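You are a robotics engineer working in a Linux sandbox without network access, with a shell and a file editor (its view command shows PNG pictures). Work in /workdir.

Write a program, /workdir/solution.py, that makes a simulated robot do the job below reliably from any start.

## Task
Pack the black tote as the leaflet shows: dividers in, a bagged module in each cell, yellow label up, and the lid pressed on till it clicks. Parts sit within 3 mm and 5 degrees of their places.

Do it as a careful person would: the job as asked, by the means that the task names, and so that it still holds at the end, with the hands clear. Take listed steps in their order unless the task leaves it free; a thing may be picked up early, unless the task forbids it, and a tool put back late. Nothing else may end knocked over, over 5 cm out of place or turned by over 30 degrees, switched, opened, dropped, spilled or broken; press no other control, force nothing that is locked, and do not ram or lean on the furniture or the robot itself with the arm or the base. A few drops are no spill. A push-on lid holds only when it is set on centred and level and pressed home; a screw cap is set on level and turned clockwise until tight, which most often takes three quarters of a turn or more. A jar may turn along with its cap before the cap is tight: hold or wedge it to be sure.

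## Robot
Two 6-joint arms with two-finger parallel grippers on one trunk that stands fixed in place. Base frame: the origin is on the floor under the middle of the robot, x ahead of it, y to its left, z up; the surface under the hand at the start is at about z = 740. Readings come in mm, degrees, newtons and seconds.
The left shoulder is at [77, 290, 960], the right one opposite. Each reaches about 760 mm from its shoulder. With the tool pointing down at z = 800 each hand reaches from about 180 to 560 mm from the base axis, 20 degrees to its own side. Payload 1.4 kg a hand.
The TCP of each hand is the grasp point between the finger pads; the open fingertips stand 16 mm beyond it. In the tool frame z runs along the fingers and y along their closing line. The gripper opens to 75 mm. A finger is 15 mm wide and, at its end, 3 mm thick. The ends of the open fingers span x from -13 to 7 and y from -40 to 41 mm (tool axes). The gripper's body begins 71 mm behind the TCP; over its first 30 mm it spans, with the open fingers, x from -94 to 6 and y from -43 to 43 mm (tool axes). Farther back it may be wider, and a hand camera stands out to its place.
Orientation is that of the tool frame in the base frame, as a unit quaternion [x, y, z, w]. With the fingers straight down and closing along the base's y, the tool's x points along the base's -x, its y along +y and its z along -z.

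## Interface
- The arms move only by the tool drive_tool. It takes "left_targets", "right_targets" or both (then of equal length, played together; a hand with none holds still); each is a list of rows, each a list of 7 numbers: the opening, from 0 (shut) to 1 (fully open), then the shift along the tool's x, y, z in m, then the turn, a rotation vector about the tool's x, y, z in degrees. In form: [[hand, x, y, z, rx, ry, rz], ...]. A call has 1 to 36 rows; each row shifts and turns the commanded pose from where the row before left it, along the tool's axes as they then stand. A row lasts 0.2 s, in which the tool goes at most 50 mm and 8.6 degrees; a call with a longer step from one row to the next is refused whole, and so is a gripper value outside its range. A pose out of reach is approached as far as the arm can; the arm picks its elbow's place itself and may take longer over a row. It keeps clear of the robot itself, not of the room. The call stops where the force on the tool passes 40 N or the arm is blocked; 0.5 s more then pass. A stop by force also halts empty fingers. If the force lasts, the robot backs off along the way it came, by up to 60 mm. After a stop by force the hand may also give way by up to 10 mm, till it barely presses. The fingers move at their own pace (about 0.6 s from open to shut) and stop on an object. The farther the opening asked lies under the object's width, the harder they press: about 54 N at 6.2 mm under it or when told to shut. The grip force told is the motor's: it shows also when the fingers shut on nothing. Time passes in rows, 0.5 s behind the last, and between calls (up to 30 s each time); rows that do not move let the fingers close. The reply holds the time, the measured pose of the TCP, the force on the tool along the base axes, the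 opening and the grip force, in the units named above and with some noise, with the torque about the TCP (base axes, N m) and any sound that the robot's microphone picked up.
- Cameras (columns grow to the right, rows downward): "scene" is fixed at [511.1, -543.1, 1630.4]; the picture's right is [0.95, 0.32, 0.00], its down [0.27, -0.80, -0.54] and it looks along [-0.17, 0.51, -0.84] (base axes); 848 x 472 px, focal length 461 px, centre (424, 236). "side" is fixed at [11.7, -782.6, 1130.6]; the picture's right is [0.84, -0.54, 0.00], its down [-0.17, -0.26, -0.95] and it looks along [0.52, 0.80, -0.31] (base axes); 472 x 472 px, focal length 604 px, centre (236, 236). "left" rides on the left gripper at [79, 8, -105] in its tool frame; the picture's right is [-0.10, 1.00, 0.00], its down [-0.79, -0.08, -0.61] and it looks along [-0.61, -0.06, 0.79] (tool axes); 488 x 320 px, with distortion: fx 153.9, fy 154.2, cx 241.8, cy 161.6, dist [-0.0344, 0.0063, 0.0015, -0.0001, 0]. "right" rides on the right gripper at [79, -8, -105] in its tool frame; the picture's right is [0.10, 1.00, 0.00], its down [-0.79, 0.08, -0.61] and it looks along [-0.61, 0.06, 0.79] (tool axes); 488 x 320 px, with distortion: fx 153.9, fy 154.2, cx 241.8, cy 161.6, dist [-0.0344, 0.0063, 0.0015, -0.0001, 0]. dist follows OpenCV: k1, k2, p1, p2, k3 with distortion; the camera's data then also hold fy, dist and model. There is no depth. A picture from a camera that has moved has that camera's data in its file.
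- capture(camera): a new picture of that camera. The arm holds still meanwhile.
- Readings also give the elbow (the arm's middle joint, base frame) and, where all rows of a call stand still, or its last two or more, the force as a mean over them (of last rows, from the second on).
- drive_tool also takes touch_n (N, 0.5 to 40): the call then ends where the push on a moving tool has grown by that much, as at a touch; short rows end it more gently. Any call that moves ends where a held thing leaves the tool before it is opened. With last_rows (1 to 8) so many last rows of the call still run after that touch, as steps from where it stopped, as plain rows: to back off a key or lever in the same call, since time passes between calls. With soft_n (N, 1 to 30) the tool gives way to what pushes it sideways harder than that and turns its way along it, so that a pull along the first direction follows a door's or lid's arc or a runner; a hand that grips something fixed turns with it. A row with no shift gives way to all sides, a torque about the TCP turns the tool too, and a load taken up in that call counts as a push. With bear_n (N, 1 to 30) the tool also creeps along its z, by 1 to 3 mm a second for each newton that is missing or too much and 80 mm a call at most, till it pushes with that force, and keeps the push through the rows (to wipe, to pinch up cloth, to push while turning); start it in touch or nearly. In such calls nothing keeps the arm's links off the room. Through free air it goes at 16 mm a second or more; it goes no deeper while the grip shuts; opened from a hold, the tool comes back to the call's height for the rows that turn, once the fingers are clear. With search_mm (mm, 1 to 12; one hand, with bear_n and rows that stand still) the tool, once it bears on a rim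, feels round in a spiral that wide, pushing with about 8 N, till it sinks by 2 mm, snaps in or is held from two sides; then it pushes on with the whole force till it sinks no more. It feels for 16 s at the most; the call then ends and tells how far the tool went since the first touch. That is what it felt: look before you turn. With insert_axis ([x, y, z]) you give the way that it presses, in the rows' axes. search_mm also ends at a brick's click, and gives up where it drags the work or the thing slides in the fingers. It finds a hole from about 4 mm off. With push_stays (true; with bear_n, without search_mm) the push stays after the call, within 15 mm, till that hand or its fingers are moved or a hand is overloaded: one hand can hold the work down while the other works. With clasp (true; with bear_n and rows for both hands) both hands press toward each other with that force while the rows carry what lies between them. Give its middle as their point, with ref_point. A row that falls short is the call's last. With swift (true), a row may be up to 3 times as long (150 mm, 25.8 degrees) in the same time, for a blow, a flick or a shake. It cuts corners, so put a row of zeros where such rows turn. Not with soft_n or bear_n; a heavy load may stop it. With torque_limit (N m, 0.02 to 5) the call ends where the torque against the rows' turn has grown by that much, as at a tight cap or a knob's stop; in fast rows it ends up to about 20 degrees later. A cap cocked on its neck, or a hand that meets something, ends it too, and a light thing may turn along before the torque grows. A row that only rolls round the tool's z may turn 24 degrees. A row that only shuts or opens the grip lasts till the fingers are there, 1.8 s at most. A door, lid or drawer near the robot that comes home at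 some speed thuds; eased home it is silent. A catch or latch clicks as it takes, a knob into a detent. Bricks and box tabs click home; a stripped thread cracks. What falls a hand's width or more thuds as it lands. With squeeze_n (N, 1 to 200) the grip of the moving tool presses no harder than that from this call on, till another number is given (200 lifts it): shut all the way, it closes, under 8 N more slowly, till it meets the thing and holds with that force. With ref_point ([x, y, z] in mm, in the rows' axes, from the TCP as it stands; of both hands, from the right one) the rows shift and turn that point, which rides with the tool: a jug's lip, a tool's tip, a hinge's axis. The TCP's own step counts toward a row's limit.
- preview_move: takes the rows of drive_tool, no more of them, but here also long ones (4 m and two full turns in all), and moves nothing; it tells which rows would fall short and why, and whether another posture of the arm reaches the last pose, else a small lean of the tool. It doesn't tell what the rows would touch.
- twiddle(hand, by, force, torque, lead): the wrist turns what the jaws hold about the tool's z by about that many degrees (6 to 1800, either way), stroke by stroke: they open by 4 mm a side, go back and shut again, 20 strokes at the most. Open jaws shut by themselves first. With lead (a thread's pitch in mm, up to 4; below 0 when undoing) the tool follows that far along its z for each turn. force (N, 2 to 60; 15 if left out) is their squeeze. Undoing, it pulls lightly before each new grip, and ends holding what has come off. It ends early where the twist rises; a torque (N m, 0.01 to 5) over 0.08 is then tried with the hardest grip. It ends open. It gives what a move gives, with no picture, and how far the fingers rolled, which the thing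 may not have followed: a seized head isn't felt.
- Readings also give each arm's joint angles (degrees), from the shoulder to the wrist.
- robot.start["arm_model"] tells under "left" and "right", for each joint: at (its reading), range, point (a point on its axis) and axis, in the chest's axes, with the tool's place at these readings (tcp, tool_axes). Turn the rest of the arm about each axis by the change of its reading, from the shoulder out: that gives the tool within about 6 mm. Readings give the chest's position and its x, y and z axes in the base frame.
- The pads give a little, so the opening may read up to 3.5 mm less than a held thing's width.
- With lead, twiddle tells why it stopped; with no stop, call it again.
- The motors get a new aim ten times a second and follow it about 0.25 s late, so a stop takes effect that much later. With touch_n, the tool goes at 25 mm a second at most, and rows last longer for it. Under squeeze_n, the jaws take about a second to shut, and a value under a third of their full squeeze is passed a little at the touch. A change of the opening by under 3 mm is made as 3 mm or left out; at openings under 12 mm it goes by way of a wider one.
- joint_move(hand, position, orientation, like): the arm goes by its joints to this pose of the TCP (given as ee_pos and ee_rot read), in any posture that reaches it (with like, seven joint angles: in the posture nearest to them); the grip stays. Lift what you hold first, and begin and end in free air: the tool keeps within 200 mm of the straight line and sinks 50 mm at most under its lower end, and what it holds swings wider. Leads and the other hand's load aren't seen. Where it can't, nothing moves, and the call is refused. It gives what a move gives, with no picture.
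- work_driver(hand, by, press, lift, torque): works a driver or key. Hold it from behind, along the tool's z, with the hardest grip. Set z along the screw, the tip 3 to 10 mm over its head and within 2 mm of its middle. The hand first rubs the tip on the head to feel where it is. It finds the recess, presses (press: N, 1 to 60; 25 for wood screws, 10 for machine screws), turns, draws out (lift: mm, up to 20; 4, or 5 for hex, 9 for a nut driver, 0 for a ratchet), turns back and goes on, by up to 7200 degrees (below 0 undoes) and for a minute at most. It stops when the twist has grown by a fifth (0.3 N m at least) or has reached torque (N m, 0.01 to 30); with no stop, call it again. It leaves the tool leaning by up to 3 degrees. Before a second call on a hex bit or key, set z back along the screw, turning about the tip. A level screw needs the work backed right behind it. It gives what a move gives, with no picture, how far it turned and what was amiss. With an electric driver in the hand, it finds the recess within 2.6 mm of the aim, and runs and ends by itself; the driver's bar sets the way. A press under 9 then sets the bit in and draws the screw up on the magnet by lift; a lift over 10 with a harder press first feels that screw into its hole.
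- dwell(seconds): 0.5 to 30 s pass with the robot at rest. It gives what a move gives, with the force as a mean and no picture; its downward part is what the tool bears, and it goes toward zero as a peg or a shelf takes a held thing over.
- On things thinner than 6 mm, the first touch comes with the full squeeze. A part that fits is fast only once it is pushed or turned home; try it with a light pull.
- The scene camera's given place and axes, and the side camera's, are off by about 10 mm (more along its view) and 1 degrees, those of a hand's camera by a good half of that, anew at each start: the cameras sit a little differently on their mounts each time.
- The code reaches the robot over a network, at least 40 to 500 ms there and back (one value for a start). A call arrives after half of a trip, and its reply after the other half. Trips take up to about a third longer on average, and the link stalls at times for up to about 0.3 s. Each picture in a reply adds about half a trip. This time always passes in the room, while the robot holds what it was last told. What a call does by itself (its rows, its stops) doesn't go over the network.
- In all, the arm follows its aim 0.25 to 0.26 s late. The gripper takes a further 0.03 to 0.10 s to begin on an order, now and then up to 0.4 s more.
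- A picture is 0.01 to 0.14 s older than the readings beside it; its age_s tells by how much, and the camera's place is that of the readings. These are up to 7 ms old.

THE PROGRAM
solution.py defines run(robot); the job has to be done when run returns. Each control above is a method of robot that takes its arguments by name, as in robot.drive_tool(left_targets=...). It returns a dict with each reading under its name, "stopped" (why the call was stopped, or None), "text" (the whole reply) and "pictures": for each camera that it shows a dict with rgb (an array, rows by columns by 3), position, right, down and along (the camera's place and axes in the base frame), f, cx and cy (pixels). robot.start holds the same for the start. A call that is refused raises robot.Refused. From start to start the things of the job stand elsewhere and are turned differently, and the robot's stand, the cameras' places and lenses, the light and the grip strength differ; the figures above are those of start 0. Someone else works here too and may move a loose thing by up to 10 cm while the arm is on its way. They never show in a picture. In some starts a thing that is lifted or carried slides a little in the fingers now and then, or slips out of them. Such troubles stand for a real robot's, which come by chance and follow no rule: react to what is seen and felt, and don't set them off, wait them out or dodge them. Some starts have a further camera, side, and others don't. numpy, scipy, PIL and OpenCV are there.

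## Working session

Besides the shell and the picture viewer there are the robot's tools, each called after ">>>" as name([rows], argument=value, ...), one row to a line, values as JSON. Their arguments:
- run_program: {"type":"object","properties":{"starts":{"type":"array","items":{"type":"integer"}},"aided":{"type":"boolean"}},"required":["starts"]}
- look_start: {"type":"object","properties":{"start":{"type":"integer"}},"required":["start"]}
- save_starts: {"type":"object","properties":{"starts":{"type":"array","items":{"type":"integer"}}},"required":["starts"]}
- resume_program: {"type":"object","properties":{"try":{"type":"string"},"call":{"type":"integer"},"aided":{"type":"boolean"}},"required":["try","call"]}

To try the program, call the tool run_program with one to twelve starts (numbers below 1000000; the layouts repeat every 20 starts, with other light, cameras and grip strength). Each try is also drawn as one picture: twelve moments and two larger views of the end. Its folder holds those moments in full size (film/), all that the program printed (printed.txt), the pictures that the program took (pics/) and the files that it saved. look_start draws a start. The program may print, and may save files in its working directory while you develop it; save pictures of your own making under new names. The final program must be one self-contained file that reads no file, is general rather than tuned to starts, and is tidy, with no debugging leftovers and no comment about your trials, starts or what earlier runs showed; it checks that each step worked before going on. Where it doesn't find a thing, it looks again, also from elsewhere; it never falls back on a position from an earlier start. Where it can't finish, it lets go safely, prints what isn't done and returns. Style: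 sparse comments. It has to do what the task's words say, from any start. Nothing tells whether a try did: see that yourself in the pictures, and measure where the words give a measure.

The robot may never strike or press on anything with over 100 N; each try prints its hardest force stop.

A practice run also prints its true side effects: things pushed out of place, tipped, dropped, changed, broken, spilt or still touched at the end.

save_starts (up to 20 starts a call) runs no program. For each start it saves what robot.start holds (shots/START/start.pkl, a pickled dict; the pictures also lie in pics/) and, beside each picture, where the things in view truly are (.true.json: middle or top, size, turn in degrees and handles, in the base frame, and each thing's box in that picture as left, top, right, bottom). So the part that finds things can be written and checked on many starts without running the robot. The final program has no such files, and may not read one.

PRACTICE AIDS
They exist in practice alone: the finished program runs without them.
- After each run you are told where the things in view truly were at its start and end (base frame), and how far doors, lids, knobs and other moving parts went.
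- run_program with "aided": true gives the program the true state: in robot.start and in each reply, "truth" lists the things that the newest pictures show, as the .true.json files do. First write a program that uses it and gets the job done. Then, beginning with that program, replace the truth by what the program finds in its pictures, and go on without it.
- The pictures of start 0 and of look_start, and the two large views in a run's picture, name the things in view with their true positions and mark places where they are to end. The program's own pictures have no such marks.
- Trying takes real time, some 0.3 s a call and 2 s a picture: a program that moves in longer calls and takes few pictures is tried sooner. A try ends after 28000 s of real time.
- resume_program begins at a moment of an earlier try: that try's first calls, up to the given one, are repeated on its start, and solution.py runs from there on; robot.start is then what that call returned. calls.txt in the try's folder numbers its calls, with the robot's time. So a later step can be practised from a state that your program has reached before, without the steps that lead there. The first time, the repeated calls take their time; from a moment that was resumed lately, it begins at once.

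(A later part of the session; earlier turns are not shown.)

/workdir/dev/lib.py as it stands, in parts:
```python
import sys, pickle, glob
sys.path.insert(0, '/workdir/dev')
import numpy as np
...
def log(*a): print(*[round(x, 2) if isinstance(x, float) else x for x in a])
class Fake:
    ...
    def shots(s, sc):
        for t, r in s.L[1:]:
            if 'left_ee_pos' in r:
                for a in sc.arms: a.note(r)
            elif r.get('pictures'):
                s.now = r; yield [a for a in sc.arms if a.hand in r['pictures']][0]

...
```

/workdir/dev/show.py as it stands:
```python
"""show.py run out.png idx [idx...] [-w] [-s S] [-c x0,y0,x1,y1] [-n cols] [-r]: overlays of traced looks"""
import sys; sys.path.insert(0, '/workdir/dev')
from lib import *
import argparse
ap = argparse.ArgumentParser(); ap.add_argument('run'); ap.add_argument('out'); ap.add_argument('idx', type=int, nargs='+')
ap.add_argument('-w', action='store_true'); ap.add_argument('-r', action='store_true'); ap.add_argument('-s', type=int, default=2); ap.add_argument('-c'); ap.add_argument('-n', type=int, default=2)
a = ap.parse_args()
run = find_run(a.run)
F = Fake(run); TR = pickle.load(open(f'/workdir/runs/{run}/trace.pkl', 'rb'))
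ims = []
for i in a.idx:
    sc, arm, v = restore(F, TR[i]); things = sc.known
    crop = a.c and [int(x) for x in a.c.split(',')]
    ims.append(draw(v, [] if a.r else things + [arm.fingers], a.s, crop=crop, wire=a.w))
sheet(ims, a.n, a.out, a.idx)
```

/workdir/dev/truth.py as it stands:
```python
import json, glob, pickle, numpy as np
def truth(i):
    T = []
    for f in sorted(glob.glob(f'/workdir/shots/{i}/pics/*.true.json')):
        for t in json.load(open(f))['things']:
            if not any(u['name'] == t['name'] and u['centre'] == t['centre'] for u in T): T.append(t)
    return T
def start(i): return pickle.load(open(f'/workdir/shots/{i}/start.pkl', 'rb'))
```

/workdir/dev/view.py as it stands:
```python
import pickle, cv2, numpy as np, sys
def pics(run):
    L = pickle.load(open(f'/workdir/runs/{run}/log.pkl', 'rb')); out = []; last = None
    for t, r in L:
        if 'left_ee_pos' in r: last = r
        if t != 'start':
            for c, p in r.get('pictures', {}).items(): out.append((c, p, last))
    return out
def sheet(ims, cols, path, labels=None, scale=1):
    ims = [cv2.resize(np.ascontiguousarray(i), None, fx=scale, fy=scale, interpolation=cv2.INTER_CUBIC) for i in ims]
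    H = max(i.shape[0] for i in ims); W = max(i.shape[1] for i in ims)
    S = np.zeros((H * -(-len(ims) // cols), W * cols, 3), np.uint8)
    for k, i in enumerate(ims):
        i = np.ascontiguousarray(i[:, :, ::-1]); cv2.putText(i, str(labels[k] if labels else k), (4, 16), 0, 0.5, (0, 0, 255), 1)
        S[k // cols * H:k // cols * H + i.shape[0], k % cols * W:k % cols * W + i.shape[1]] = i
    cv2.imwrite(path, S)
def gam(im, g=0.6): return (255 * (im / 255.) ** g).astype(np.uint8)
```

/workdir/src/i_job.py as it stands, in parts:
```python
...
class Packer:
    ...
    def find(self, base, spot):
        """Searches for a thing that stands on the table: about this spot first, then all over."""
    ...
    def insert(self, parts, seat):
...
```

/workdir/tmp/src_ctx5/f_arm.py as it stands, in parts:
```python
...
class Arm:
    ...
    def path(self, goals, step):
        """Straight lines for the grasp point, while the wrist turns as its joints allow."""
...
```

>>> run_program(starts=[41,62,83,104,125,146,168,189,210,232,254,279], aided=true)

```text
start 41: the program ran to its end; ended at 753 s after 537 calls; force stops 0; side effects: none; picture: runs/016_start41/film.png
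truly, at the start (base frame, mm): short divider middle [321.0, 191.0, 772.0], turned -100.0 degrees; long divider middle [360.0, 184.0, 772.0], turned -100.0 degrees; long divider middle [395.0, 178.0, 772.0], turned -100.0 degrees; long divider middle [431.0, 172.0, 772.0], turned -100.0 degrees; bagged module middle [262.0, -396.0, 774.0], turned -74.0 degrees; bagged module middle [314.0, -381.0, 774.0], turned -74.0 degrees; bagged module middle [366.0, -366.0, 774.0], turned -74.0 degrees; bagged module middle [418.0, -350.0, 774.0], turned -74.0 degrees; bagged module middle [292.0, -496.0, 774.0], turned -74.0 degrees; bagged module middle [344.0, -481.0, 774.0], turned -74.0 degrees; bagged module middle [395.0, -465.0, 774.0], turned -74.0 degrees; bagged module middle [447.0, -450.0, 774.0], turned -74.0 degrees; blue lid middle [243.0, -150.0, 758.0], turned -90.0 degrees; black tote middle [430.0, -120.0, 777.0], turned -90.0 degrees; divider holder middle [376.0, 182.0, 751.0], turned -100.0 degrees; bag holder middle [355.0, -423.0, 747.0], turned -74.0 degrees
truly, at the end (base frame, mm): short divider middle [431.0, -119.0, 773.0], turned -180.0 degrees; long divider middle [462.0, -118.0, 773.0], turned -90.0 degrees; long divider middle [399.0, -119.0, 773.0], turned -90.0 degrees; long divider middle [431.0, -119.0, 773.0], turned -90.0 degrees; bagged module middle [386.0, -74.0, 776.0], turned -90.0 degrees; bagged module middle [416.0, -75.0, 776.0], turned -90.0 degrees; bagged module middle [447.0, -74.0, 776.0], turned -90.0 degrees; bagged module middle [478.0, -70.0, 776.0], turned -90.0 degrees; bagged module middle [385.0, -164.0, 776.0], turned -89.0 degrees; bagged module middle [414.0, -162.0, 776.0], turned -90.0 degrees; bagged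 module middle [445.0, -162.0, 776.0], turned -90.0 degrees; bagged module middle [476.0, -162.0, 776.0], turned -90.0 degrees; blue lid middle [431.0, -119.0, 821.0], turned -90.0 degrees; bag holder middle [355.0, -423.0, 747.0], turned -74.0 degrees; scrap tray middle [345.0, 550.0, 754.0], turned -93.0 degrees; divider holder middle [376.0, 182.0, 751.0], turned -100.0 degrees

start 62: the program ran to its end; ended at 899 s after 650 calls; force stops 0; side effects: none; picture: runs/016_start62/film.png
truly, at the start (base frame, mm): short divider middle [327.0, 318.0, 772.0], turned -82.0 degrees; long divider middle [366.0, 323.0, 772.0], turned -82.0 degrees; long divider middle [401.0, 328.0, 772.0], turned -82.0 degrees; long divider middle [437.0, 333.0, 772.0], turned -82.0 degrees; bagged module middle [305.0, -207.0, 774.0], turned -94.0 degrees; bagged module middle [358.0, -211.0, 774.0], turned -94.0 degrees; bagged module middle [412.0, -215.0, 774.0], turned -94.0 degrees; bagged module middle [466.0, -219.0, 774.0], turned -94.0 degrees; bagged module middle [297.0, -311.0, 774.0], turned -94.0 degrees; bagged module middle [351.0, -315.0, 774.0], turned -94.0 degrees; bagged module middle [405.0, -319.0, 774.0], turned -94.0 degrees; bagged module middle [459.0, -323.0, 774.0], turned -94.0 degrees; blue lid middle [319.0, 90.0, 758.0], turned 89.0 degrees; black tote middle [480.0, 30.0, 777.0], turned -90.0 degrees; bag holder middle [382.0, -265.0, 747.0], turned -94.0 degrees; divider holder middle [382.0, 326.0, 751.0], turned -82.0 degrees
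truly, at the end (base frame, mm): short divider middle [480.0, 29.0, 773.0], turned 0.0 degrees; long divider middle [448.0, 29.0, 773.0], turned -90.0 degrees; long divider middle [479.0, 30.0, 773.0], turned -90.0 degrees; long divider middle [511.0, 30.0, 773.0], turned -90.0 degrees; bagged module middle [525.0, 72.0, 776.0], turned -91.0 degrees; bagged module middle [494.0, 72.0, 776.0], turned -90.0 degrees; bagged module middle [432.0, 75.0, 776.0], turned -91.0 degrees; bagged module middle [464.0, 73.0, 776.0], turned -90.0 degrees; bagged module middle [431.0, -14.0, 776.0], turned -90.0 degrees; bagged module middle [462.0, -16.0, 776.0], turned -90.0 degrees; bagged module middle [525.0, -14.0, 776.0], turned -90.0 degrees; bagged module middle [495.0, -15.0, 776.0], turned -90.0 degrees; blue lid middle [480.0, 30.0, 821.0], turned 90.0 degrees; divider holder middle [382.0, 326.0, 751.0], turned -83.0 degrees; bag holder middle [382.0, -265.0, 747.0], turned -94.0 degrees; scrap tray middle [395.0, 700.0, 754.0], turned -93.0 degrees

start 83: the program ran to its end; ended at 913 s after 583 calls; force stops 0; side effects: none; picture: runs/016_start83/film.png
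truly, at the start (base frame, mm): short divider middle [346.0, 248.0, 772.0], turned -88.0 degrees; long divider middle [385.0, 250.0, 772.0], turned -88.0 degrees; long divider middle [421.0, 251.0, 772.0], turned -88.0 degrees; long divider middle [457.0, 253.0, 772.0], turned -88.0 degrees; bagged module middle [258.0, -309.0, 774.0], turned -82.0 degrees; bagged module middle [311.0, -301.0, 774.0], turned -82.0 degrees; bagged module middle [365.0, -294.0, 774.0], turned -82.0 degrees; bagged module middle [418.0, -286.0, 774.0], turned -82.0 degrees; bagged module middle [273.0, -412.0, 774.0], turned -82.0 degrees; bagged module middle [326.0, -404.0, 774.0], turned -82.0 degrees; bagged module middle [380.0, -397.0, 774.0], turned -82.0 degrees; bagged module middle [433.0, -389.0, 774.0], turned -82.0 degrees; blue lid middle [247.0, -106.0, 758.0], turned -97.0 degrees; bag holder middle [346.0, -349.0, 747.0], turned -82.0 degrees; black tote middle [430.0, -70.0, 777.0], turned -90.0 degrees; divider holder middle [402.0, 251.0, 751.0], turned -88.0 degrees
truly, at the end (base frame, mm): short divider middle [430.0, -70.0, 773.0], turned 0.0 degrees; long divider middle [399.0, -70.0, 773.0], turned -90.0 degrees; long divider middle [430.0, -70.0, 773.0], turned -90.0 degrees; long divider middle [461.0, -69.0, 773.0], turned -90.0 degrees; bagged module middle [383.0, -25.0, 776.0], turned -90.0 degrees; bagged module middle [414.0, -26.0, 776.0], turned -91.0 degrees; bagged module middle [445.0, -27.0, 776.0], turned -90.0 degrees; bagged module middle [475.0, -25.0, 776.0], turned -90.0 degrees; bagged module middle [386.0, -115.0, 776.0], turned -89.0 degrees; bagged module middle [417.0, -115.0, 776.0], turned -90.0 degrees; bagged module middle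 [446.0, -114.0, 776.0], turned -90.0 degrees; bagged module middle [475.0, -114.0, 776.0], turned -90.0 degrees; blue lid middle [431.0, -70.0, 821.0], turned -90.0 degrees; bag holder middle [345.0, -349.0, 747.0], turned -82.0 degrees; divider holder middle [402.0, 251.0, 751.0], turned -88.0 degrees; scrap tray middle [345.0, 600.0, 754.0], turned -93.0 degrees

start 104: the program ran to its end; ended at 1028 s after 569 calls; force stops 0; side effects: none; picture: runs/016_start104/film.png
truly, at the start (base frame, mm): short divider middle [243.0, 187.0, 772.0], turned -82.0 degrees; long divider middle [282.0, 192.0, 772.0], turned -82.0 degrees; long divider middle [318.0, 197.0, 772.0], turned -82.0 degrees; long divider middle [353.0, 202.0, 772.0], turned -82.0 degrees; bagged module middle [337.0, -261.0, 774.0], turned -85.0 degrees; bagged module middle [391.0, -257.0, 774.0], turned -85.0 degrees; bagged module middle [445.0, -252.0, 774.0], turned -85.0 degrees; bagged module middle [499.0, -248.0, 774.0], turned -85.0 degrees; bagged module middle [345.0, -365.0, 774.0], turned -85.0 degrees; bagged module middle [399.0, -360.0, 774.0], turned -85.0 degrees; bagged module middle [453.0, -356.0, 774.0], turned -85.0 degrees; bagged module middle [507.0, -352.0, 774.0], turned -85.0 degrees; blue lid middle [306.0, -68.0, 758.0], turned -91.0 degrees; divider holder middle [299.0, 195.0, 751.0], turned -82.0 degrees; bag holder middle [422.0, -306.0, 747.0], turned -85.0 degrees; black tote middle [480.0, -20.0, 777.0], turned -90.0 degrees
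truly, at the end (base frame, mm): short divider middle [481.0, -21.0, 773.0], turned 0.0 degrees; long divider middle [450.0, -21.0, 773.0], turned -90.0 degrees; long divider middle [481.0, -21.0, 773.0], turned -90.0 degrees; long divider middle [511.0, -22.0, 773.0], turned -90.0 degrees; bagged module middle [526.0, 22.0, 776.0], turned -90.0 degrees; bagged module middle [433.0, 25.0, 776.0], turned -90.0 degrees; bagged module middle [466.0, 25.0, 776.0], turned -90.0 degrees; bagged module middle [497.0, 25.0, 776.0], turned -90.0 degrees; bagged module middle [436.0, -63.0, 776.0], turned -90.0 degrees; bagged module middle [464.0, -62.0, 776.0], turned -90.0 degrees; bagged module middle [496.0, -62.0, 776.0], turned -90.0 degrees; bagged module middle [525.0, -63.0, 776.0], turned -89.0 degrees; blue lid middle [482.0, -16.0, 825.0], turned -90.0 degrees; divider holder middle [299.0, 195.0, 751.0], turned -82.0 degrees; bag holder middle [422.0, -306.0, 747.0], turned -85.0 degrees; scrap tray middle [395.0, 650.0, 754.0], turned -93.0 degrees

start 125: the program ran to its end; ended at 877 s after 585 calls; force stops 0; side effects: none; picture: runs/016_start125/film.png
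truly, at the start (base frame, mm): short divider middle [348.0, 100.0, 772.0], turned -75.0 degrees; long divider middle [385.0, 110.0, 772.0], turned -75.0 degrees; long divider middle [420.0, 119.0, 772.0], turned -75.0 degrees; long divider middle [455.0, 128.0, 772.0], turned -75.0 degrees; bagged module middle [347.0, -375.0, 774.0], turned -75.0 degrees; bagged module middle [399.0, -361.0, 774.0], turned -75.0 degrees; bagged module middle [451.0, -347.0, 774.0], turned -75.0 degrees; bagged module middle [503.0, -332.0, 774.0], turned -75.0 degrees; bagged module middle [374.0, -476.0, 774.0], turned -75.0 degrees; bagged module middle [427.0, -461.0, 774.0], turned -75.0 degrees; bagged module middle [479.0, -447.0, 774.0], turned -75.0 degrees; bagged module middle [531.0, -433.0, 774.0], turned -75.0 degrees; blue lid middle [298.0, -147.0, 758.0], turned 81.0 degrees; divider holder middle [402.0, 114.0, 751.0], turned -75.0 degrees; black tote middle [480.0, -120.0, 777.0], turned -90.0 degrees; bag holder middle [439.0, -404.0, 747.0], turned -75.0 degrees
truly, at the end (base frame, mm): short divider middle [479.0, -121.0, 773.0], turned -180.0 degrees; long divider middle [510.0, -121.0, 773.0], turned -90.0 degrees; long divider middle [479.0, -121.0, 773.0], turned -90.0 degrees; long divider middle [449.0, -121.0, 773.0], turned -90.0 degrees; bagged module middle [433.0, -76.0, 776.0], turned -90.0 degrees; bagged module middle [463.0, -77.0, 776.0], turned -90.0 degrees; bagged module middle [494.0, -76.0, 776.0], turned -90.0 degrees; bagged module middle [524.0, -76.0, 776.0], turned -90.0 degrees; bagged module middle [434.0, -165.0, 776.0], turned -90.0 degrees; bagged module middle [465.0, -165.0, 776.0], turned -90.0 degrees; bagged module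 middle [496.0, -166.0, 776.0], turned -90.0 degrees; bagged module middle [525.0, -165.0, 776.0], turned -90.0 degrees; blue lid middle [479.0, -121.0, 821.0], turned 90.0 degrees; bag holder middle [439.0, -404.0, 747.0], turned -75.0 degrees; scrap tray middle [395.0, 550.0, 754.0], turned -93.0 degrees; divider holder middle [402.0, 114.0, 751.0], turned -75.0 degrees

start 146: the program ran to its end; ended at 206 s after 121 calls; force stops 0; side effects: none; picture: runs/016_start146/film.png
truly, at the start (base frame, mm): short divider middle [435.0, 367.0, 772.0], turned -100.0 degrees; long divider middle [473.0, 360.0, 772.0], turned -100.0 degrees; long divider middle [509.0, 354.0, 772.0], turned -100.0 degrees; long divider middle [544.0, 347.0, 772.0], turned -100.0 degrees; bagged module middle [461.0, -236.0, 774.0], turned -102.0 degrees; bagged module middle [514.0, -246.0, 774.0], turned -102.0 degrees; bagged module middle [567.0, -257.0, 774.0], turned -102.0 degrees; bagged module middle [620.0, -268.0, 774.0], turned -102.0 degrees; bagged module middle [441.0, -338.0, 774.0], turned -102.0 degrees; bagged module middle [493.0, -348.0, 774.0], turned -102.0 degrees; bagged module middle [546.0, -359.0, 774.0], turned -102.0 degrees; bagged module middle [599.0, -370.0, 774.0], turned -102.0 degrees; blue lid middle [340.0, 30.0, 758.0], turned -88.0 degrees; black tote middle [530.0, 30.0, 777.0], turned -90.0 degrees; divider holder middle [490.0, 357.0, 751.0], turned -100.0 degrees; bag holder middle [530.0, -303.0, 747.0], turned -102.0 degrees
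truly, at the end (base frame, mm): short divider middle [531.0, 30.0, 773.0], turned 0.0 degrees; long divider middle [473.0, 360.0, 772.0], turned -100.0 degrees; long divider middle [562.0, 29.0, 773.0], turned -90.0 degrees; long divider middle [544.0, 347.0, 772.0], turned -100.0 degrees; bagged module middle [461.0, -236.0, 774.0], turned -102.0 degrees; bagged module middle [514.0, -246.0, 774.0], turned -102.0 degrees; bagged module middle [567.0, -257.0, 774.0], turned -102.0 degrees; bagged module middle [620.0, -268.0, 774.0], turned -102.0 degrees; bagged module middle [441.0, -338.0, 774.0], turned -102.0 degrees; bagged module middle [493.0, -348.0, 774.0], turned -102.0 degrees; bagged module middle [546.0, -359.0, 774.0], turned -102.0 degrees; bagged module middle [599.0, -370.0, 774.0], turned -102.0 degrees; blue lid middle [340.0, 30.0, 758.0], turned -88.0 degrees; black tote middle [531.0, 30.0, 777.0], turned -90.0 degrees; tote leaflet middle [788.0, -34.0, 873.0], turned -83.0 degrees; bag holder middle [530.0, -303.0, 747.0], turned -102.0 degrees
Trouble('not seen')

start 168: the program ran to its end; ended at 690 s after 492 calls; force stops 0; side effects: none; picture: runs/016_start168/film.png
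truly, at the start (base frame, mm): short divider middle [405.0, 349.0, 772.0], turned -130.0 degrees; long divider middle [435.0, 324.0, 772.0], turned -130.0 degrees; long divider middle [463.0, 301.0, 772.0], turned -130.0 degrees; long divider middle [491.0, 278.0, 772.0], turned -130.0 degrees; bagged module middle [418.0, -207.0, 774.0], turned -80.0 degrees; bagged module middle [471.0, -198.0, 774.0], turned -80.0 degrees; bagged module middle [525.0, -189.0, 774.0], turned -80.0 degrees; bagged module middle [578.0, -180.0, 774.0], turned -80.0 degrees; bagged module middle [436.0, -310.0, 774.0], turned -80.0 degrees; bagged module middle [489.0, -301.0, 774.0], turned -80.0 degrees; bagged module middle [542.0, -291.0, 774.0], turned -80.0 degrees; bagged module middle [596.0, -282.0, 774.0], turned -80.0 degrees; blue lid middle [344.0, 38.0, 758.0], turned -89.0 degrees; divider holder middle [448.0, 313.0, 751.0], turned -130.0 degrees; black tote middle [530.0, 30.0, 777.0], turned -90.0 degrees; bag holder middle [507.0, -245.0, 747.0], turned -80.0 degrees
truly, at the end (base frame, mm): short divider middle [531.0, 31.0, 773.0], turned -180.0 degrees; long divider middle [500.0, 30.0, 773.0], turned -90.0 degrees; long divider middle [561.0, 32.0, 773.0], turned -90.0 degrees; long divider middle [531.0, 31.0, 773.0], turned -90.0 degrees; bagged module middle [576.0, 72.0, 776.0], turned -90.0 degrees; bagged module middle [546.0, -14.0, 776.0], turned -89.0 degrees; bagged module middle [483.0, 75.0, 776.0], turned -86.0 degrees; bagged module middle [547.0, -174.0, 765.0], turned -81.0 degrees; bagged module middle [547.0, 74.0, 776.0], turned 90.0 degrees; bagged module middle [576.0, -12.0, 776.0], turned -89.0 degrees; bagged module middle [516.0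, 76.0, 776.0], turned -90.0 degrees; bagged module middle [596.0, -282.0, 774.0], turned -80.0 degrees; blue lid middle [344.0, 38.0, 758.0], turned -89.0 degrees; bag holder middle [507.0, -245.0, 747.0], turned -80.0 degrees; black tote middle [531.0, 31.0, 777.0], turned -90.0 degrees; divider holder middle [448.0, 313.0, 751.0], turned -130.0 degrees
Trouble('carry stopped in row 6 (right hand): the held thing left the tool; the commanded pose is now the measured one 0.0')

start 189: the program ran to its end; ended at 282 s after 205 calls; force stops 0; side effects: none; picture: runs/016_start189/film.png
truly, at the start (base frame, mm): short divider middle [357.0, 298.0, 772.0], turned -109.0 degrees; long divider middle [394.0, 285.0, 772.0], turned -109.0 degrees; long divider middle [428.0, 274.0, 772.0], turned -109.0 degrees; long divider middle [462.0, 262.0, 772.0], turned -109.0 degrees; bagged module middle [444.0, -199.0, 774.0], turned -119.0 degrees; bagged module middle [491.0, -225.0, 774.0], turned -119.0 degrees; bagged module middle [538.0, -252.0, 774.0], turned -119.0 degrees; bagged module middle [586.0, -278.0, 774.0], turned -119.0 degrees; bagged module middle [393.0, -290.0, 774.0], turned -119.0 degrees; bagged module middle [440.0, -316.0, 774.0], turned -119.0 degrees; bagged module middle [488.0, -343.0, 774.0], turned -119.0 degrees; bagged module middle [535.0, -369.0, 774.0], turned -119.0 degrees; blue lid middle [356.0, 31.0, 758.0], turned -89.0 degrees; divider holder middle [410.0, 280.0, 751.0], turned -109.0 degrees; black tote middle [530.0, 30.0, 777.0], turned -90.0 degrees; bag holder middle [489.0, -284.0, 747.0], turned -119.0 degrees
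truly, at the end (base frame, mm): short divider middle [530.0, 29.0, 773.0], turned 180.0 degrees; long divider middle [498.0, 29.0, 773.0], turned -90.0 degrees; long divider middle [530.0, 29.0, 773.0], turned -90.0 degrees; long divider middle [561.0, 29.0, 773.0], turned -90.0 degrees; bagged module middle [444.0, -199.0, 774.0], turned -119.0 degrees; bagged module middle [491.0, -225.0, 774.0], turned -119.0 degrees; bagged module middle [538.0, -252.0, 774.0], turned -119.0 degrees; bagged module middle [586.0, -278.0, 774.0], turned -119.0 degrees; bagged module middle [393.0, -290.0, 774.0], turned -119.0 degrees; bagged module middle [440.0, -316.0, 774.0], turned -119.0 degrees; bagged module middle [488.0, -343.0, 774.0], turned -119.0 degrees; bagged module middle [535.0, -369.0, 774.0], turned -119.0 degrees; blue lid middle [356.0, 31.0, 758.0], turned -89.0 degrees; black tote middle [529.0, 29.0, 777.0], turned -90.0 degrees; bag holder middle [489.0, -284.0, 747.0], turned -119.0 degrees; divider holder middle [410.0, 280.0, 751.0], turned -109.0 degrees
Trouble('not seen')

start 210: the program ran to its end; ended at 848 s after 600 calls; force stops 0; side effects: none; picture: runs/016_start210/film.png
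truly, at the start (base frame, mm): short divider middle [427.0, 304.0, 772.0], turned -54.0 degrees; long divider middle [458.0, 327.0, 772.0], turned -54.0 degrees; long divider middle [488.0, 348.0, 772.0], turned -54.0 degrees; long divider middle [517.0, 369.0, 772.0], turned -54.0 degrees; bagged module middle [350.0, -179.0, 774.0], turned -123.0 degrees; bagged module middle [396.0, -208.0, 774.0], turned -123.0 degrees; bagged module middle [441.0, -237.0, 774.0], turned -123.0 degrees; bagged module middle [486.0, -267.0, 774.0], turned -123.0 degrees; bagged module middle [294.0, -266.0, 774.0], turned -123.0 degrees; bagged module middle [339.0, -295.0, 774.0], turned -123.0 degrees; bagged module middle [385.0, -325.0, 774.0], turned -123.0 degrees; bagged module middle [430.0, -354.0, 774.0], turned -123.0 degrees; blue lid middle [290.0, 29.0, 758.0], turned -88.0 degrees; bag holder middle [390.0, -266.0, 747.0], turned -123.0 degrees; black tote middle [480.0, 30.0, 777.0], turned -90.0 degrees; scrap tray middle [395.0, 700.0, 754.0], turned -93.0 degrees
truly, at the end (base frame, mm): short divider middle [481.0, 29.0, 773.0], turned 0.0 degrees; long divider middle [512.0, 29.0, 773.0], turned -90.0 degrees; long divider middle [481.0, 30.0, 773.0], turned -90.0 degrees; long divider middle [450.0, 29.0, 773.0], turned -90.0 degrees; bagged module middle [525.0, 72.0, 776.0], turned -92.0 degrees; bagged module middle [496.0, 75.0, 776.0], turned -90.0 degrees; bagged module middle [467.0, 75.0, 776.0], turned -90.0 degrees; bagged module middle [435.0, 75.0, 776.0], turned -90.0 degrees; bagged module middle [497.0, -13.0, 776.0], turned -90.0 degrees; bagged module middle [527.0, -14.0, 776.0], turned -91.0 degrees; bagged module middle [466.0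, -13.0, 776.0], turned -90.0 degrees; bagged module middle [436.0, -13.0, 776.0], turned -90.0 degrees; blue lid middle [481.0, 30.0, 821.0], turned -90.0 degrees; bag holder middle [390.0, -266.0, 747.0], turned -123.0 degrees; divider holder middle [472.0, 337.0, 751.0], turned -54.0 degrees; scrap tray middle [395.0, 700.0, 754.0], turned -93.0 degrees

start 232: the program ran to its end; ended at 905 s after 579 calls; force stops 0; side effects: none; picture: runs/016_start232/film.png
truly, at the start (base frame, mm): short divider middle [374.0, 405.0, 772.0], turned -128.0 degrees; long divider middle [405.0, 381.0, 772.0], turned -128.0 degrees; long divider middle [434.0, 359.0, 772.0], turned -128.0 degrees; long divider middle [463.0, 337.0, 772.0], turned -128.0 degrees; bagged module middle [314.0, -217.0, 774.0], turned -71.0 degrees; bagged module middle [366.0, -200.0, 774.0], turned -71.0 degrees; bagged module middle [417.0, -183.0, 774.0], turned -71.0 degrees; bagged module middle [468.0, -165.0, 774.0], turned -71.0 degrees; bagged module middle [348.0, -316.0, 774.0], turned -71.0 degrees; bagged module middle [399.0, -299.0, 774.0], turned -71.0 degrees; bagged module middle [450.0, -281.0, 774.0], turned -71.0 degrees; bagged module middle [501.0, -264.0, 774.0], turned -71.0 degrees; blue lid middle [246.0, 144.0, 758.0], turned -82.0 degrees; black tote middle [430.0, 80.0, 777.0], turned -90.0 degrees; divider holder middle [419.0, 371.0, 751.0], turned -128.0 degrees; bag holder middle [408.0, -241.0, 747.0], turned -71.0 degrees
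truly, at the end (base frame, mm): short divider middle [430.0, 80.0, 773.0], turned 180.0 degrees; long divider middle [400.0, 80.0, 773.0], turned -90.0 degrees; long divider middle [430.0, 79.0, 773.0], turned -90.0 degrees; long divider middle [461.0, 80.0, 773.0], turned -90.0 degrees; bagged module middle [446.0, 122.0, 776.0], turned -91.0 degrees; bagged module middle [476.0, 124.0, 776.0], turned -90.0 degrees; bagged module middle [385.0, 122.0, 776.0], turned -90.0 degrees; bagged module middle [415.0, 125.0, 776.0], turned -90.0 degrees; bagged module middle [385.0, 36.0, 776.0], turned -90.0 degrees; bagged module middle [416.0, 36.0, 776.0], turned -90.0 degrees; bagged module middle [446.0, 35.0, 776.0], turned -90.0 degrees; bagged module middle [476.0, 35.0, 776.0], turned -90.0 degrees; blue lid middle [430.0, 80.0, 821.0], turned -90.0 degrees; divider holder middle [419.0, 371.0, 751.0], turned -128.0 degrees; bag holder middle [408.0, -241.0, 747.0], turned -71.0 degrees; black tote middle [430.0, 80.0, 777.0], turned -90.0 degrees

start 254: the program ran to its end; ended at 262 s after 173 calls; force stops 0; side effects: none; picture: runs/016_start254/film.png
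truly, at the start (base frame, mm): short divider middle [432.0, 97.0, 772.0], turned -80.0 degrees; long divider middle [470.0, 104.0, 772.0], turned -80.0 degrees; long divider middle [506.0, 110.0, 772.0], turned -80.0 degrees; long divider middle [541.0, 116.0, 772.0], turned -80.0 degrees; bagged module middle [332.0, -310.0, 774.0], turned -88.0 degrees; bagged module middle [386.0, -308.0, 774.0], turned -88.0 degrees; bagged module middle [440.0, -306.0, 774.0], turned -88.0 degrees; bagged module middle [494.0, -303.0, 774.0], turned -88.0 degrees; bagged module middle [336.0, -414.0, 774.0], turned -88.0 degrees; bagged module middle [390.0, -412.0, 774.0], turned -88.0 degrees; bagged module middle [444.0, -409.0, 774.0], turned -88.0 degrees; bagged module middle [498.0, -407.0, 774.0], turned -88.0 degrees; blue lid middle [357.0, -89.0, 758.0], turned -90.0 degrees; scrap tray middle [445.0, 550.0, 754.0], turned -93.0 degrees; bag holder middle [415.0, -359.0, 747.0], turned -88.0 degrees; divider holder middle [487.0, 107.0, 751.0], turned -80.0 degrees
truly, at the end (base frame, mm): short divider middle [531.0, -121.0, 773.0], turned 180.0 degrees; long divider middle [561.0, -122.0, 773.0], turned -90.0 degrees; long divider middle [531.0, -121.0, 773.0], turned -90.0 degrees; long divider middle [541.0, 116.0, 772.0], turned -80.0 degrees; bagged module middle [332.0, -310.0, 774.0], turned -88.0 degrees; bagged module middle [386.0, -308.0, 774.0], turned -88.0 degrees; bagged module middle [440.0, -306.0, 774.0], turned -88.0 degrees; bagged module middle [494.0, -303.0, 774.0], turned -88.0 degrees; bagged module middle [336.0, -414.0, 774.0], turned -88.0 degrees; bagged module middle [390.0, -412.0, 774.0], turned -88.0 degrees; bagged module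 middle [444.0, -409.0, 774.0], turned -88.0 degrees; bagged module middle [498.0, -407.0, 774.0], turned -88.0 degrees; blue lid middle [357.0, -89.0, 758.0], turned -90.0 degrees; divider holder middle [487.0, 107.0, 751.0], turned -80.0 degrees; bag holder middle [415.0, -359.0, 747.0], turned -88.0 degrees; black tote middle [530.0, -120.0, 777.0], turned -90.0 degrees
Trouble('not seen')

start 279: the program ran to its end; ended at 978 s after 583 calls; force stops 0; side effects: none; picture: runs/016_start279/film.png
truly, at the start (base frame, mm): short divider middle [269.0, 283.0, 772.0], turned -89.0 degrees; long divider middle [308.0, 284.0, 772.0], turned -89.0 degrees; long divider middle [344.0, 285.0, 772.0], turned -89.0 degrees; long divider middle [380.0, 285.0, 772.0], turned -89.0 degrees; bagged module middle [346.0, -124.0, 774.0], turned -120.0 degrees; bagged module middle [393.0, -151.0, 774.0], turned -120.0 degrees; bagged module middle [439.0, -178.0, 774.0], turned -120.0 degrees; bagged module middle [486.0, -205.0, 774.0], turned -120.0 degrees; bagged module middle [294.0, -214.0, 774.0], turned -120.0 degrees; bagged module middle [341.0, -241.0, 774.0], turned -120.0 degrees; bagged module middle [388.0, -268.0, 774.0], turned -120.0 degrees; bagged module middle [434.0, -295.0, 774.0], turned -120.0 degrees; blue lid middle [283.0, 61.0, 758.0], turned -89.0 degrees; divider holder middle [325.0, 284.0, 751.0], turned -89.0 degrees; black tote middle [480.0, 80.0, 777.0], turned -90.0 degrees; bag holder middle [390.0, -210.0, 747.0], turned -120.0 degrees
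truly, at the end (base frame, mm): short divider middle [480.0, 79.0, 773.0], turned 0.0 degrees; long divider middle [449.0, 79.0, 773.0], turned -90.0 degrees; long divider middle [480.0, 79.0, 773.0], turned -90.0 degrees; long divider middle [511.0, 79.0, 773.0], turned -90.0 degrees; bagged module middle [524.0, 120.0, 776.0], turned -91.0 degrees; bagged module middle [465.0, 123.0, 776.0], turned -90.0 degrees; bagged module middle [435.0, 123.0, 776.0], turned -90.0 degrees; bagged module middle [495.0, 37.0, 776.0], turned -90.0 degrees; bagged module middle [495.0, 121.0, 776.0], turned -90.0 degrees; bagged module middle [527.0, 35.0, 776.0], turned -91.0 degrees; bagged module middle [464.0, 38.0, 776.0], turned -90.0 degrees; bagged module middle [436.0, 37.0, 776.0], turned -90.0 degrees; blue lid middle [480.0, 80.0, 821.0], turned -90.0 degrees; divider holder middle [325.0, 284.0, 751.0], turned -89.0 degrees; bag holder middle [390.0, -210.0, 747.0], turned -120.0 degrees
```

```bash
cd /workdir; for s in 146 189 254; do echo == $s; grep -v "  low\|  cen" runs/016_start$s/log.txt | grep -B7 Traceback | cut -c1-200; done; ls runs/016_start146; grep -h "slid?" runs/016_start*/log.txt | wc -l; grep -H "TEXT" runs/016_start*/log.txt | cut -c1-250 | head -40
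```

```text
== 146
p21 opened 11.00 [-0.0 0.6 2.5 0.0 0.1 0.1]
p23 PLACED long divider (219,270) [0.1 0.1 0.1 -0.2 0.0 -0.1]
p23 SNAP 113 193.80
p23 plan long divider left pitch,offset,lean,tilt (20,-28,0.00,0.00)
p23    TEXT 114 left hand out of reach, approached as far as the arm can: row 6 (row 6: the arm can't take that pose from this posture; short by 7.0 mm and 4.0 degrees)
p23 watch right 21 (250,25,15) False
p24 at part (0,10) [533.7 354.0 746.0]
p24 Traceback (most recent call last):
== 189
p43 PLACED long divider (128,156) [0.0 0.1 0.0 -0.1 0.0 -0.0]
p43 SNAP 195 268.00
p43 plan module left pitch,offset,lean,tilt (-20,0,15.25,0.00)
p43    TEXT 197 left hand out of reach, approached as far as the arm can: row 7 (row 7: the arm can't take that pose from this posture; short by 15.0 mm and 8.0 degrees)
p44 at part (8,13) [445.4 -199.3 745.0]
p44    TEXT 200 left hand out of reach, approached as far as the arm can: row 2 (row 2: the arm can't take that pose from this posture; short by 5.0 mm and 2.0 degrees)
p45 at part (0,8) [445.5 -199.3 745.0]
p45 Traceback (most recent call last):
== 254
p31 release False 747.00 [0.5 1.1 14.1 3.1 0.1 0.1] [-4.5 3.6 -0.9] 11.41
p31 opened 11.10 [1.6 2.2 17.0 3.3 -0.0 0.0]
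p33 PLACED long divider (73,120) [0.0 0.1 0.0 -0.1 0.0 -0.0]
p33 SNAP 165 250.60
p33 plan long divider left pitch,offset,lean,tilt (50,-28,0.00,0.00)
p33 watch right 21 (250,25,15) False
p34 at part (15,105) [544.8 117.0 746.1]
p34 Traceback (most recent call last):
calls.txt
film
film.png
log.pkl
log.txt
pics
printed.txt
snaps.pkl
solution.py
trace.pkl
254
runs/016_start104/log.txt:p132    TEXT 563 right hand out of reach, approached as far as the arm can: row 3 (row 3: joint 4 at its end (1 is at the shoulder); short by 4.0 mm and 0.0 degrees)
runs/016_start125/log.txt:p131    TEXT 578 heard: snap
runs/016_start146/log.txt:p23    TEXT 114 left hand out of reach, approached as far as the arm can: row 6 (row 6: the arm can't take that pose from this posture; short by 7.0 mm and 4.0 degrees)
runs/016_start168/log.txt:p105    TEXT 488 stopped in row 6 (right hand): the held thing left the tool; the commanded pose is now the measured one
runs/016_start189/log.txt:p43    TEXT 197 left hand out of reach, approached as far as the arm can: row 7 (row 7: the arm can't take that pose from this posture; short by 15.0 mm and 8.0 degrees)
runs/016_start189/log.txt:p44    TEXT 200 left hand out of reach, approached as far as the arm can: row 2 (row 2: the arm can't take that pose from this posture; short by 5.0 mm and 2.0 degrees)
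runs/016_start210/log.txt:p131    TEXT 593 heard: snap
runs/016_start232/log.txt:p131    TEXT 572 heard: snap
runs/016_start279/log.txt:p132    TEXT 576 heard: snap
runs/016_start41/log.txt:p132    TEXT 530 heard: snap
runs/016_start62/log.txt:p132    TEXT 641 heard: snap
runs/016_start83/log.txt:p131    TEXT 576 heard: snap
```

```bash
cd /workdir; python3 - <<'E'
import sys; sys.path.insert(0,'/workdir/dev')
from lib import *
for run,ns in (('016_start146',(113,114)),('016_start189',(196,197,200)),('016_start254',(166,167,168))):
    F=Fake(run)
    for n in ns:
        c,r=F.L[n]
        if 'left_ee_pos' in r: print(run,n,list(c[1])[:1],r['left_joint angles'],r['left_ee_pos'], r['text'][r['text'].find('left hand out'):][:400] if 'out of' in r['text'] else '')
print(F.L[0][1]['arm_model']['left'])
E
python3 dev/show.py 016_start146 tmp/a.png 24 -s 1;python3 dev/show.py 016_start189 tmp/b.png 44 45 -s 1; python3 dev/show.py 016_start254 tmp/c.png 34 35 -s 1; python3 -c "
import cv2,numpy as np
ims=[cv2.imread('/workdir/tmp/%s.png'%k) for k in 'abc']
W=max(i.shape[1] for i in ims)
cv2.imwrite('/workdir/tmp/a.png',np.vstack([np.pad(i,((0,0),(0,W-i.shape[1]),(0,0))) for i in ims]))"
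```

```text
016_start146 113 ['seconds'] [16.3, 63.2, 0.0, 45.1, 63.0, 69.7, 110.0] [564.9, 51.6, 848.1] 
016_start146 114 ['left_targets'] [10.6, 73.5, 0.0, 18.7, 77.8, 69.9, 68.0] [574.6, 106.6, 869.5] left hand out of reach, approached as far as the arm can: row 6 (row 6: the arm can't take that pose from this posture; short by 7.0 mm and 4.0 degrees)
right_ee_pos: [433.8, -94.4, 882.6]
right_ee_rot: [0.16, 0.977, -0.011, 0.14]
right_force: [-1.1, -0.6, 0.2]
right_wrist_torque: [-0.02, -0.03, -0.02]
right_finger_gap: 14.7
right_finger_force: 0.0
right_joint angles: [28.8, 32.0, 0.0, 84.8, 51.2,
016_start189 196 ['right_targets'] [32.0, 57.3, 0.0, 49.1, 64.4, 82.7, -57.4] [500.5, 43.5, 846.1] 
016_start189 197 ['left_targets'] [35.6, 68.4, 0.0, 21.8, 73.4, 81.3, -14.5] [488.8, -24.9, 874.1] left hand out of reach, approached as far as the arm can: row 7 (row 7: the arm can't take that pose from this posture; short by 15.0 mm and 8.0 degrees)
right_ee_pos: [219.0, -393.3, 974.6]
right_ee_rot: [-0.031, 0.999, 0.007, -0.029]
right_force: [0.4, -0.3, -0.6]
right_wrist_torque: [-0.01, 0.0, -0.01]
right_finger_gap: 14.6
right_finger_force: 0.1
right_joint angles: [-23.5, -7.8, 0.0, 113.8, 
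016_start189 200 ['left_targets'] [36.1, 75.5, 0.0, 21.6, 76.6, 81.4, -6.6] [459.7, -15.8, 812.9] left hand out of reach, approached as far as the arm can: row 2 (row 2: the arm can't take that pose from this posture; short by 5.0 mm and 2.0 degrees)
right_ee_pos: [219.0, -393.3, 974.7]
right_ee_rot: [-0.031, 0.999, 0.007, -0.029]
right_force: [0.5, -0.3, -0.5]
right_wrist_torque: [-0.03, 0.01, -0.05]
right_finger_gap: 14.6
right_finger_force: 0.1
right_joint angles: [-23.5, -7.8, 0.0, 113.7, 
016_start254 166 ['left_targets'] [6.9, 49.1, 0.0, 70.2, 45.7, 42.0, -63.0] [543.3, 143.6, 852.8] 
016_start254 167 ['seconds'] [6.8, 49.1, 0.0, 70.2, 45.8, 42.0, -63.1] [543.0, 144.1, 852.7] 
016_start254 168 ['right_targets'] [6.8, 49.1, 0.0, 70.2, 45.8, 42.0, -63.1] [543.0, 144.1, 852.6] 
{'at': [-20.29, 5.82, 0.0, 100.39, 73.72, 90.55, -20.13], 'range': [[-148.0, 173.0], [-88.0, 118.0], [0.0, 0.0], [2.0, 175.0], [-88.0, 88.0], [2.0, 178.0], [-118.0, 118.0]], 'point': [[60.0, 300.0, -40.9], [78.8, 306.9, 0.0], [78.8, 306.9, 0.0], [103.9, 316.2, 262.6], [340.3, 403.6, 251.8], [377.4, 417.4, 177.9], [340.2, 404.0, 142.5]], 'axis': [[0.0, 0.0, -1.0], [-0.3468, 0.9379, 0.0], [0.0, 0.0, 0.0], [-0.3468, 0.9379, 0.0], [-0.3468, 0.9379, 0.0], [0.9379, 0.3468, 0.0011], [0.0023, -0.0094, 1.0]], 'slides': [False, False, False, False, False, False, False], 'tcp': [295.9, 405.1, 11.6], 'tool_axes': [[-1.0, -0.0029, 0.0023], [-0.0028, 1.0, 0.0094], [-0.0023, 0.0094, -1.0]]}
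```

View /workdir/tmp/a.png

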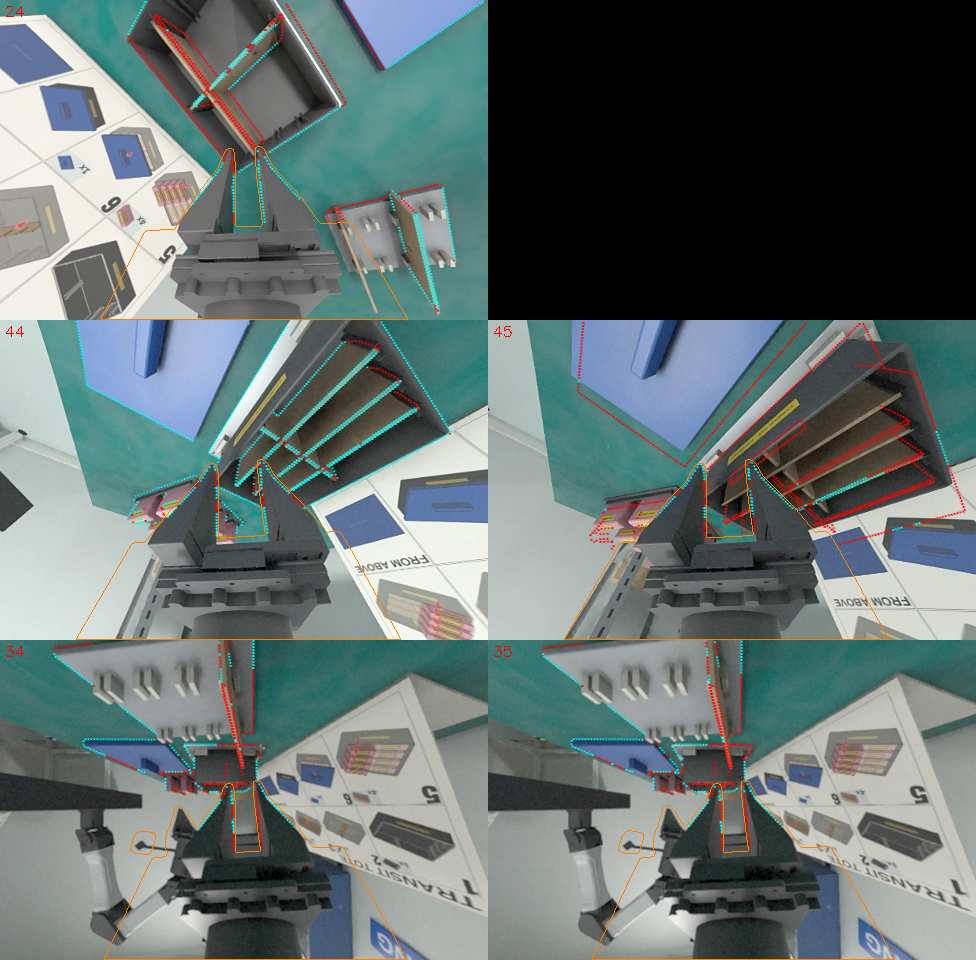

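```bash
cd /workdir; grep -v "  low\|  cen" runs/016_start168/log.txt | grep -B9 Traceback | cut -c1-200; echo; grep -B45 "LID" runs/016_start104/log.txt | grep -v "  cen"| cut -c1-150 | tail -42; cat > dev/events.py <<'E'
"""events.py runs: true jumps of things far from both hands; accepted slides"""
import sys; sys.path.insert(0,'/workdir/dev')
from lib import *
for key in sys.argv[1:]:
    run=key.split('/')[-1]; F=Fake(run); last={}
    for n,(c,r) in enumerate(F.L):
        for x in r.get('truth',[]):
            if any(k in x['name'] for k in ('holder','lid','black tote')):
                p=np.array(x['centre'])
                if x['name'] in last and np.linalg.norm(p-last[x['name']])>4 and abs(p[2]-last[x['name']][2])<2 and p[2]<790: print(run,n,x['name'],last[x['name']],p)
                last[x['name']]=p
    out=[]
    for l in open(f'/workdir/runs/{run}/log.txt'):
        m=re.match(r'p(\d+) slid\? \[(.*)\] \((\d+),(\d+)\) \((\d+),(\d+)\)',l)
        if m:
            d=np.array(m[2].split(),float); a,b=int(m[3])/max(12,int(m[4])),int(m[5])/max(12,int(m[6]))
            if b>a+0.12 and np.abs(d).max()>3: out.append('p%s %.0f,%.0f,%.0f° %.2f>%.2f'%(m[1],d[0],d[2],d[4],a,b))
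    if out: print(run,'slides:',' | '.join(out))
E
python3 dev/events.py runs/016_start*
```

```text
p122 release True 775.00 [-0.2 -0.5 28.5 -0.2 -0.0 -0.1] [0.6 0.4 0.3] 4.33
p122 opened 25.10 [-1.2 1.5 28.7 0.2 0.1 -0.0]
p124 PLACED module (60,81) [0.8 -0.9 0.0 0.0 0.0 -0.1]
p124 SNAP 508 921.00
p124 plan lid right pitch,offset,lean,tilt (10,0,0.00,0.00)
p125 at part (115,115) [303.4 -68.1 740.0]
p126 at part (132,132) [303.3 -68.1 740.0]
p126 gripped 11.50 50.30 [-0.8 -0.1 -0.1] [0.4 -0.2 -0.5 0.0 -0.0 0.1]
p126 watch left 21 (250,25,15) False
p126 align [3.6 2.5 1.3] [-1.0 0.0 0.0] 0.16 132
p128 held (263,280) (59,61) off [-0.2 -0.5 24.1 0.1 0.2 -0.1]
p128   low [-0.3 -0.2 16.3 0.4 0.2 -0.0] [-5.1 -3.3 -2.5] -3.43
p128   low [-1.5 1.5 10.7 0.6 0.3 -0.2] [3.0 1.0 -1.0] -6.78
p130 held (270,275) (59,61) off [0.0 -0.3 10.1 0.0 -0.1 -0.1]
p130   low [-0.1 -1.0 8.0 -0.2 -0.3 -0.2] [-0.7 -1.1 -0.9] -4.67
p130   low [1.0 -0.7 7.2 -0.3 -0.1 0.0] [0.2 0.1 0.3] -1.01
p130   low [0.4 -1.1 7.1 -0.7 -0.0 -0.0] [3.2 2.6 3.2] 2.96
p130   low [0.9 -0.6 6.8 -0.8 -0.1 0.0] [-2.4 -1.8 2.6] 6.69
p130   low [1.4 -0.4 6.5 -0.9 -0.2 0.1] [0.5 0.5 3.4] 11.05
p130   low [1.0 -0.6 6.3 -0.9 -0.2 0.1] [-0.4 1.5 4.0] 14.89
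p130   low [0.3 -1.4 5.2 -0.7 -0.0 -0.1] [6.4 5.0 6.2] 17.63
p130 slid? [2.0 0.0 -0.2 0.3 0.8 -0.2] (231,273) (244,282)
p132 held (231,273) (58,61) off [0.4 -1.5 5.9 0.1 0.6 -0.0]
p132 press False [-0.3 -1.6 4.9 0.0 0.6 0.0] [-3.3 -1.7 2.9]
p132 press False [-0.7 -1.8 3.7 -0.2 1.0 0.0] [6.9 4.3 6.4]
p132 press False [-1.0 -2.2 1.5 -0.3 1.1 0.0] [3.6 3.0 8.5]
p132 press False [-0.7 -2.5 1.5 -0.6 0.9 -0.0] [6.1 4.2 8.7]
p132 press False [-0.8 -2.3 0.6 -0.5 1.0 -0.0] [-0.3 0.6 9.6]
p132 press False [-0.1 -1.9 0.3 -0.6 0.9 0.1] [2.0 1.5 13.8]
p132 press False [0.1 -2.1 0.2 -1.1 0.5 -0.0] [1.5 2.3 14.0]
p132 press False [0.1 -2.1 -0.1 -1.1 0.6 0.0] [-0.3 0.2 14.7]
p132 press False [0.6 -1.9 -0.7 -1.1 0.6 -0.1] [-1.3 0.0 18.0]
p132 press False [1.1 -1.8 -1.0 -1.1 0.4 -0.0] [1.7 1.7 19.1]
p132 press False [0.7 -2.3 -1.5 -1.3 0.3 -0.1] [-2.3 -1.1 19.9]
p132 press False [0.8 -2.4 -1.8 -1.3 0.3 -0.1] [-0.7 0.1 22.0]
p132 press False [1.1 -2.4 -2.0 -1.3 0.3 -0.1] [-1.9 -1.1 23.7]
p132 press False [1.4 -2.5 -2.4 -1.6 0.2 -0.2] [-0.9 -0.4 26.0]
p132 press False [1.3 -2.2 -2.8 -1.4 0.2 -0.2] [-5.8 -5.3 26.1]
p132    TEXT 563 right hand out of reach, approached as far as the arm can: row 3 (row 3: joint 4 at its end (1 is at the shoulder); short by 4.0 mm a
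p134 LID False (236,250) [0.4 -0.7 3.2 0.1 1.8 0.5]
016_start279 slides: p100 -1,2,4° 0.58>0.71
016_start62 slides: p116 1,-6,-0° 0.49>0.83 | p126 0,-4,-2° 0.19>0.93
```

```bash
cd /workdir; tail -32 runs/016_start168/log.txt | head -16 | cut -c1-200; python3 dev/err.py 016_start104 125 135; python3 dev/show.py 016_start104 tmp/a.png 127 128 129 130 -s 2
```

```text
p101   low [0.5 -1.7 36.5 -0.2 -0.2 -0.2] [5.4 3.2 0.6] 5.56
p101   low [0.3 -0.7 28.4 -0.0 -0.2 0.0] [-6.3 -2.7 0.3] 2.98
p101   low [0.4 -0.5 23.9 -0.0 -0.2 0.0] [1.2 0.0 0.9] 4.03
p101   low [0.3 -0.1 19.4 -0.0 -0.2 0.1] [5.1 2.6 -0.2] 4.82
p101   cen [-0.3 0.1 -0.4 0.0 0.2 -0.1]
p101 release True 765.00 [0.3 -0.1 19.4 -0.0 -0.2 0.1] [5.1 2.6 -0.2] 4.96
p101 opened 25.40 [-0.3 -1.5 17.0 -0.3 -0.1 0.1]
p103 PLACED module (26,49) [-0.5 0.1 -0.0 -0.0 -0.0 -0.1]
p103 SNAP 475 666.90
p103 plan module right pitch,offset,lean,tilt (28,0,0.75,0.00)
p103 watch left 21 (250,25,15) False
p104 at part (72,78) [572.9 -176.6 744.8]
p105 at part (67,76) [573.1 -176.4 744.8]
p105 gripped 20.50 33.90 [-2.4 -0.3 0.1] [2.0 0.6 2.9 -0.3 -0.0 0.0]
p105    TEXT 488 stopped in row 6 (right hand): the held thing left the tool; the commanded pose is now the measured one
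p105 pack
127 r HELD lid d=[-2.9 -0.5 -1.4] yaw -0 tilt est 0 true 0 (263, 280) |  d=[-2.4  1.7 -0. ] yaw 
128 l HELD lid d=[-2.9 -0.5 -1.4] yaw -0 tilt est 0 true 0 (263, 280) |  d=[-2.4  1.7 -0. ] yaw 
129 r HELD lid d=[-2.2 -0.3 -1.4] yaw 0 tilt est 0 true 0 (270, 275) |  d=[-2.5  1.7 -0. ] yaw 
130 l HELD lid d=[-2.2 -0.3 -1.4] yaw 0 tilt est 0 true 0 (270, 275) |  d=[-2.5  1.7 -0. ] yaw 
131 r HELD lid d=[-2.  -1.7 -1.6] yaw 0 tilt est 1 true 1 (231, 273) |  d=[-2.5  1.7 -0. ] yaw 
132 l HELD lid d=[-2.  -1.7 -1.6] yaw 0 tilt est 1 true 1 (231, 273) |  d=[-2.5  1.7 -0. ] yaw 
```

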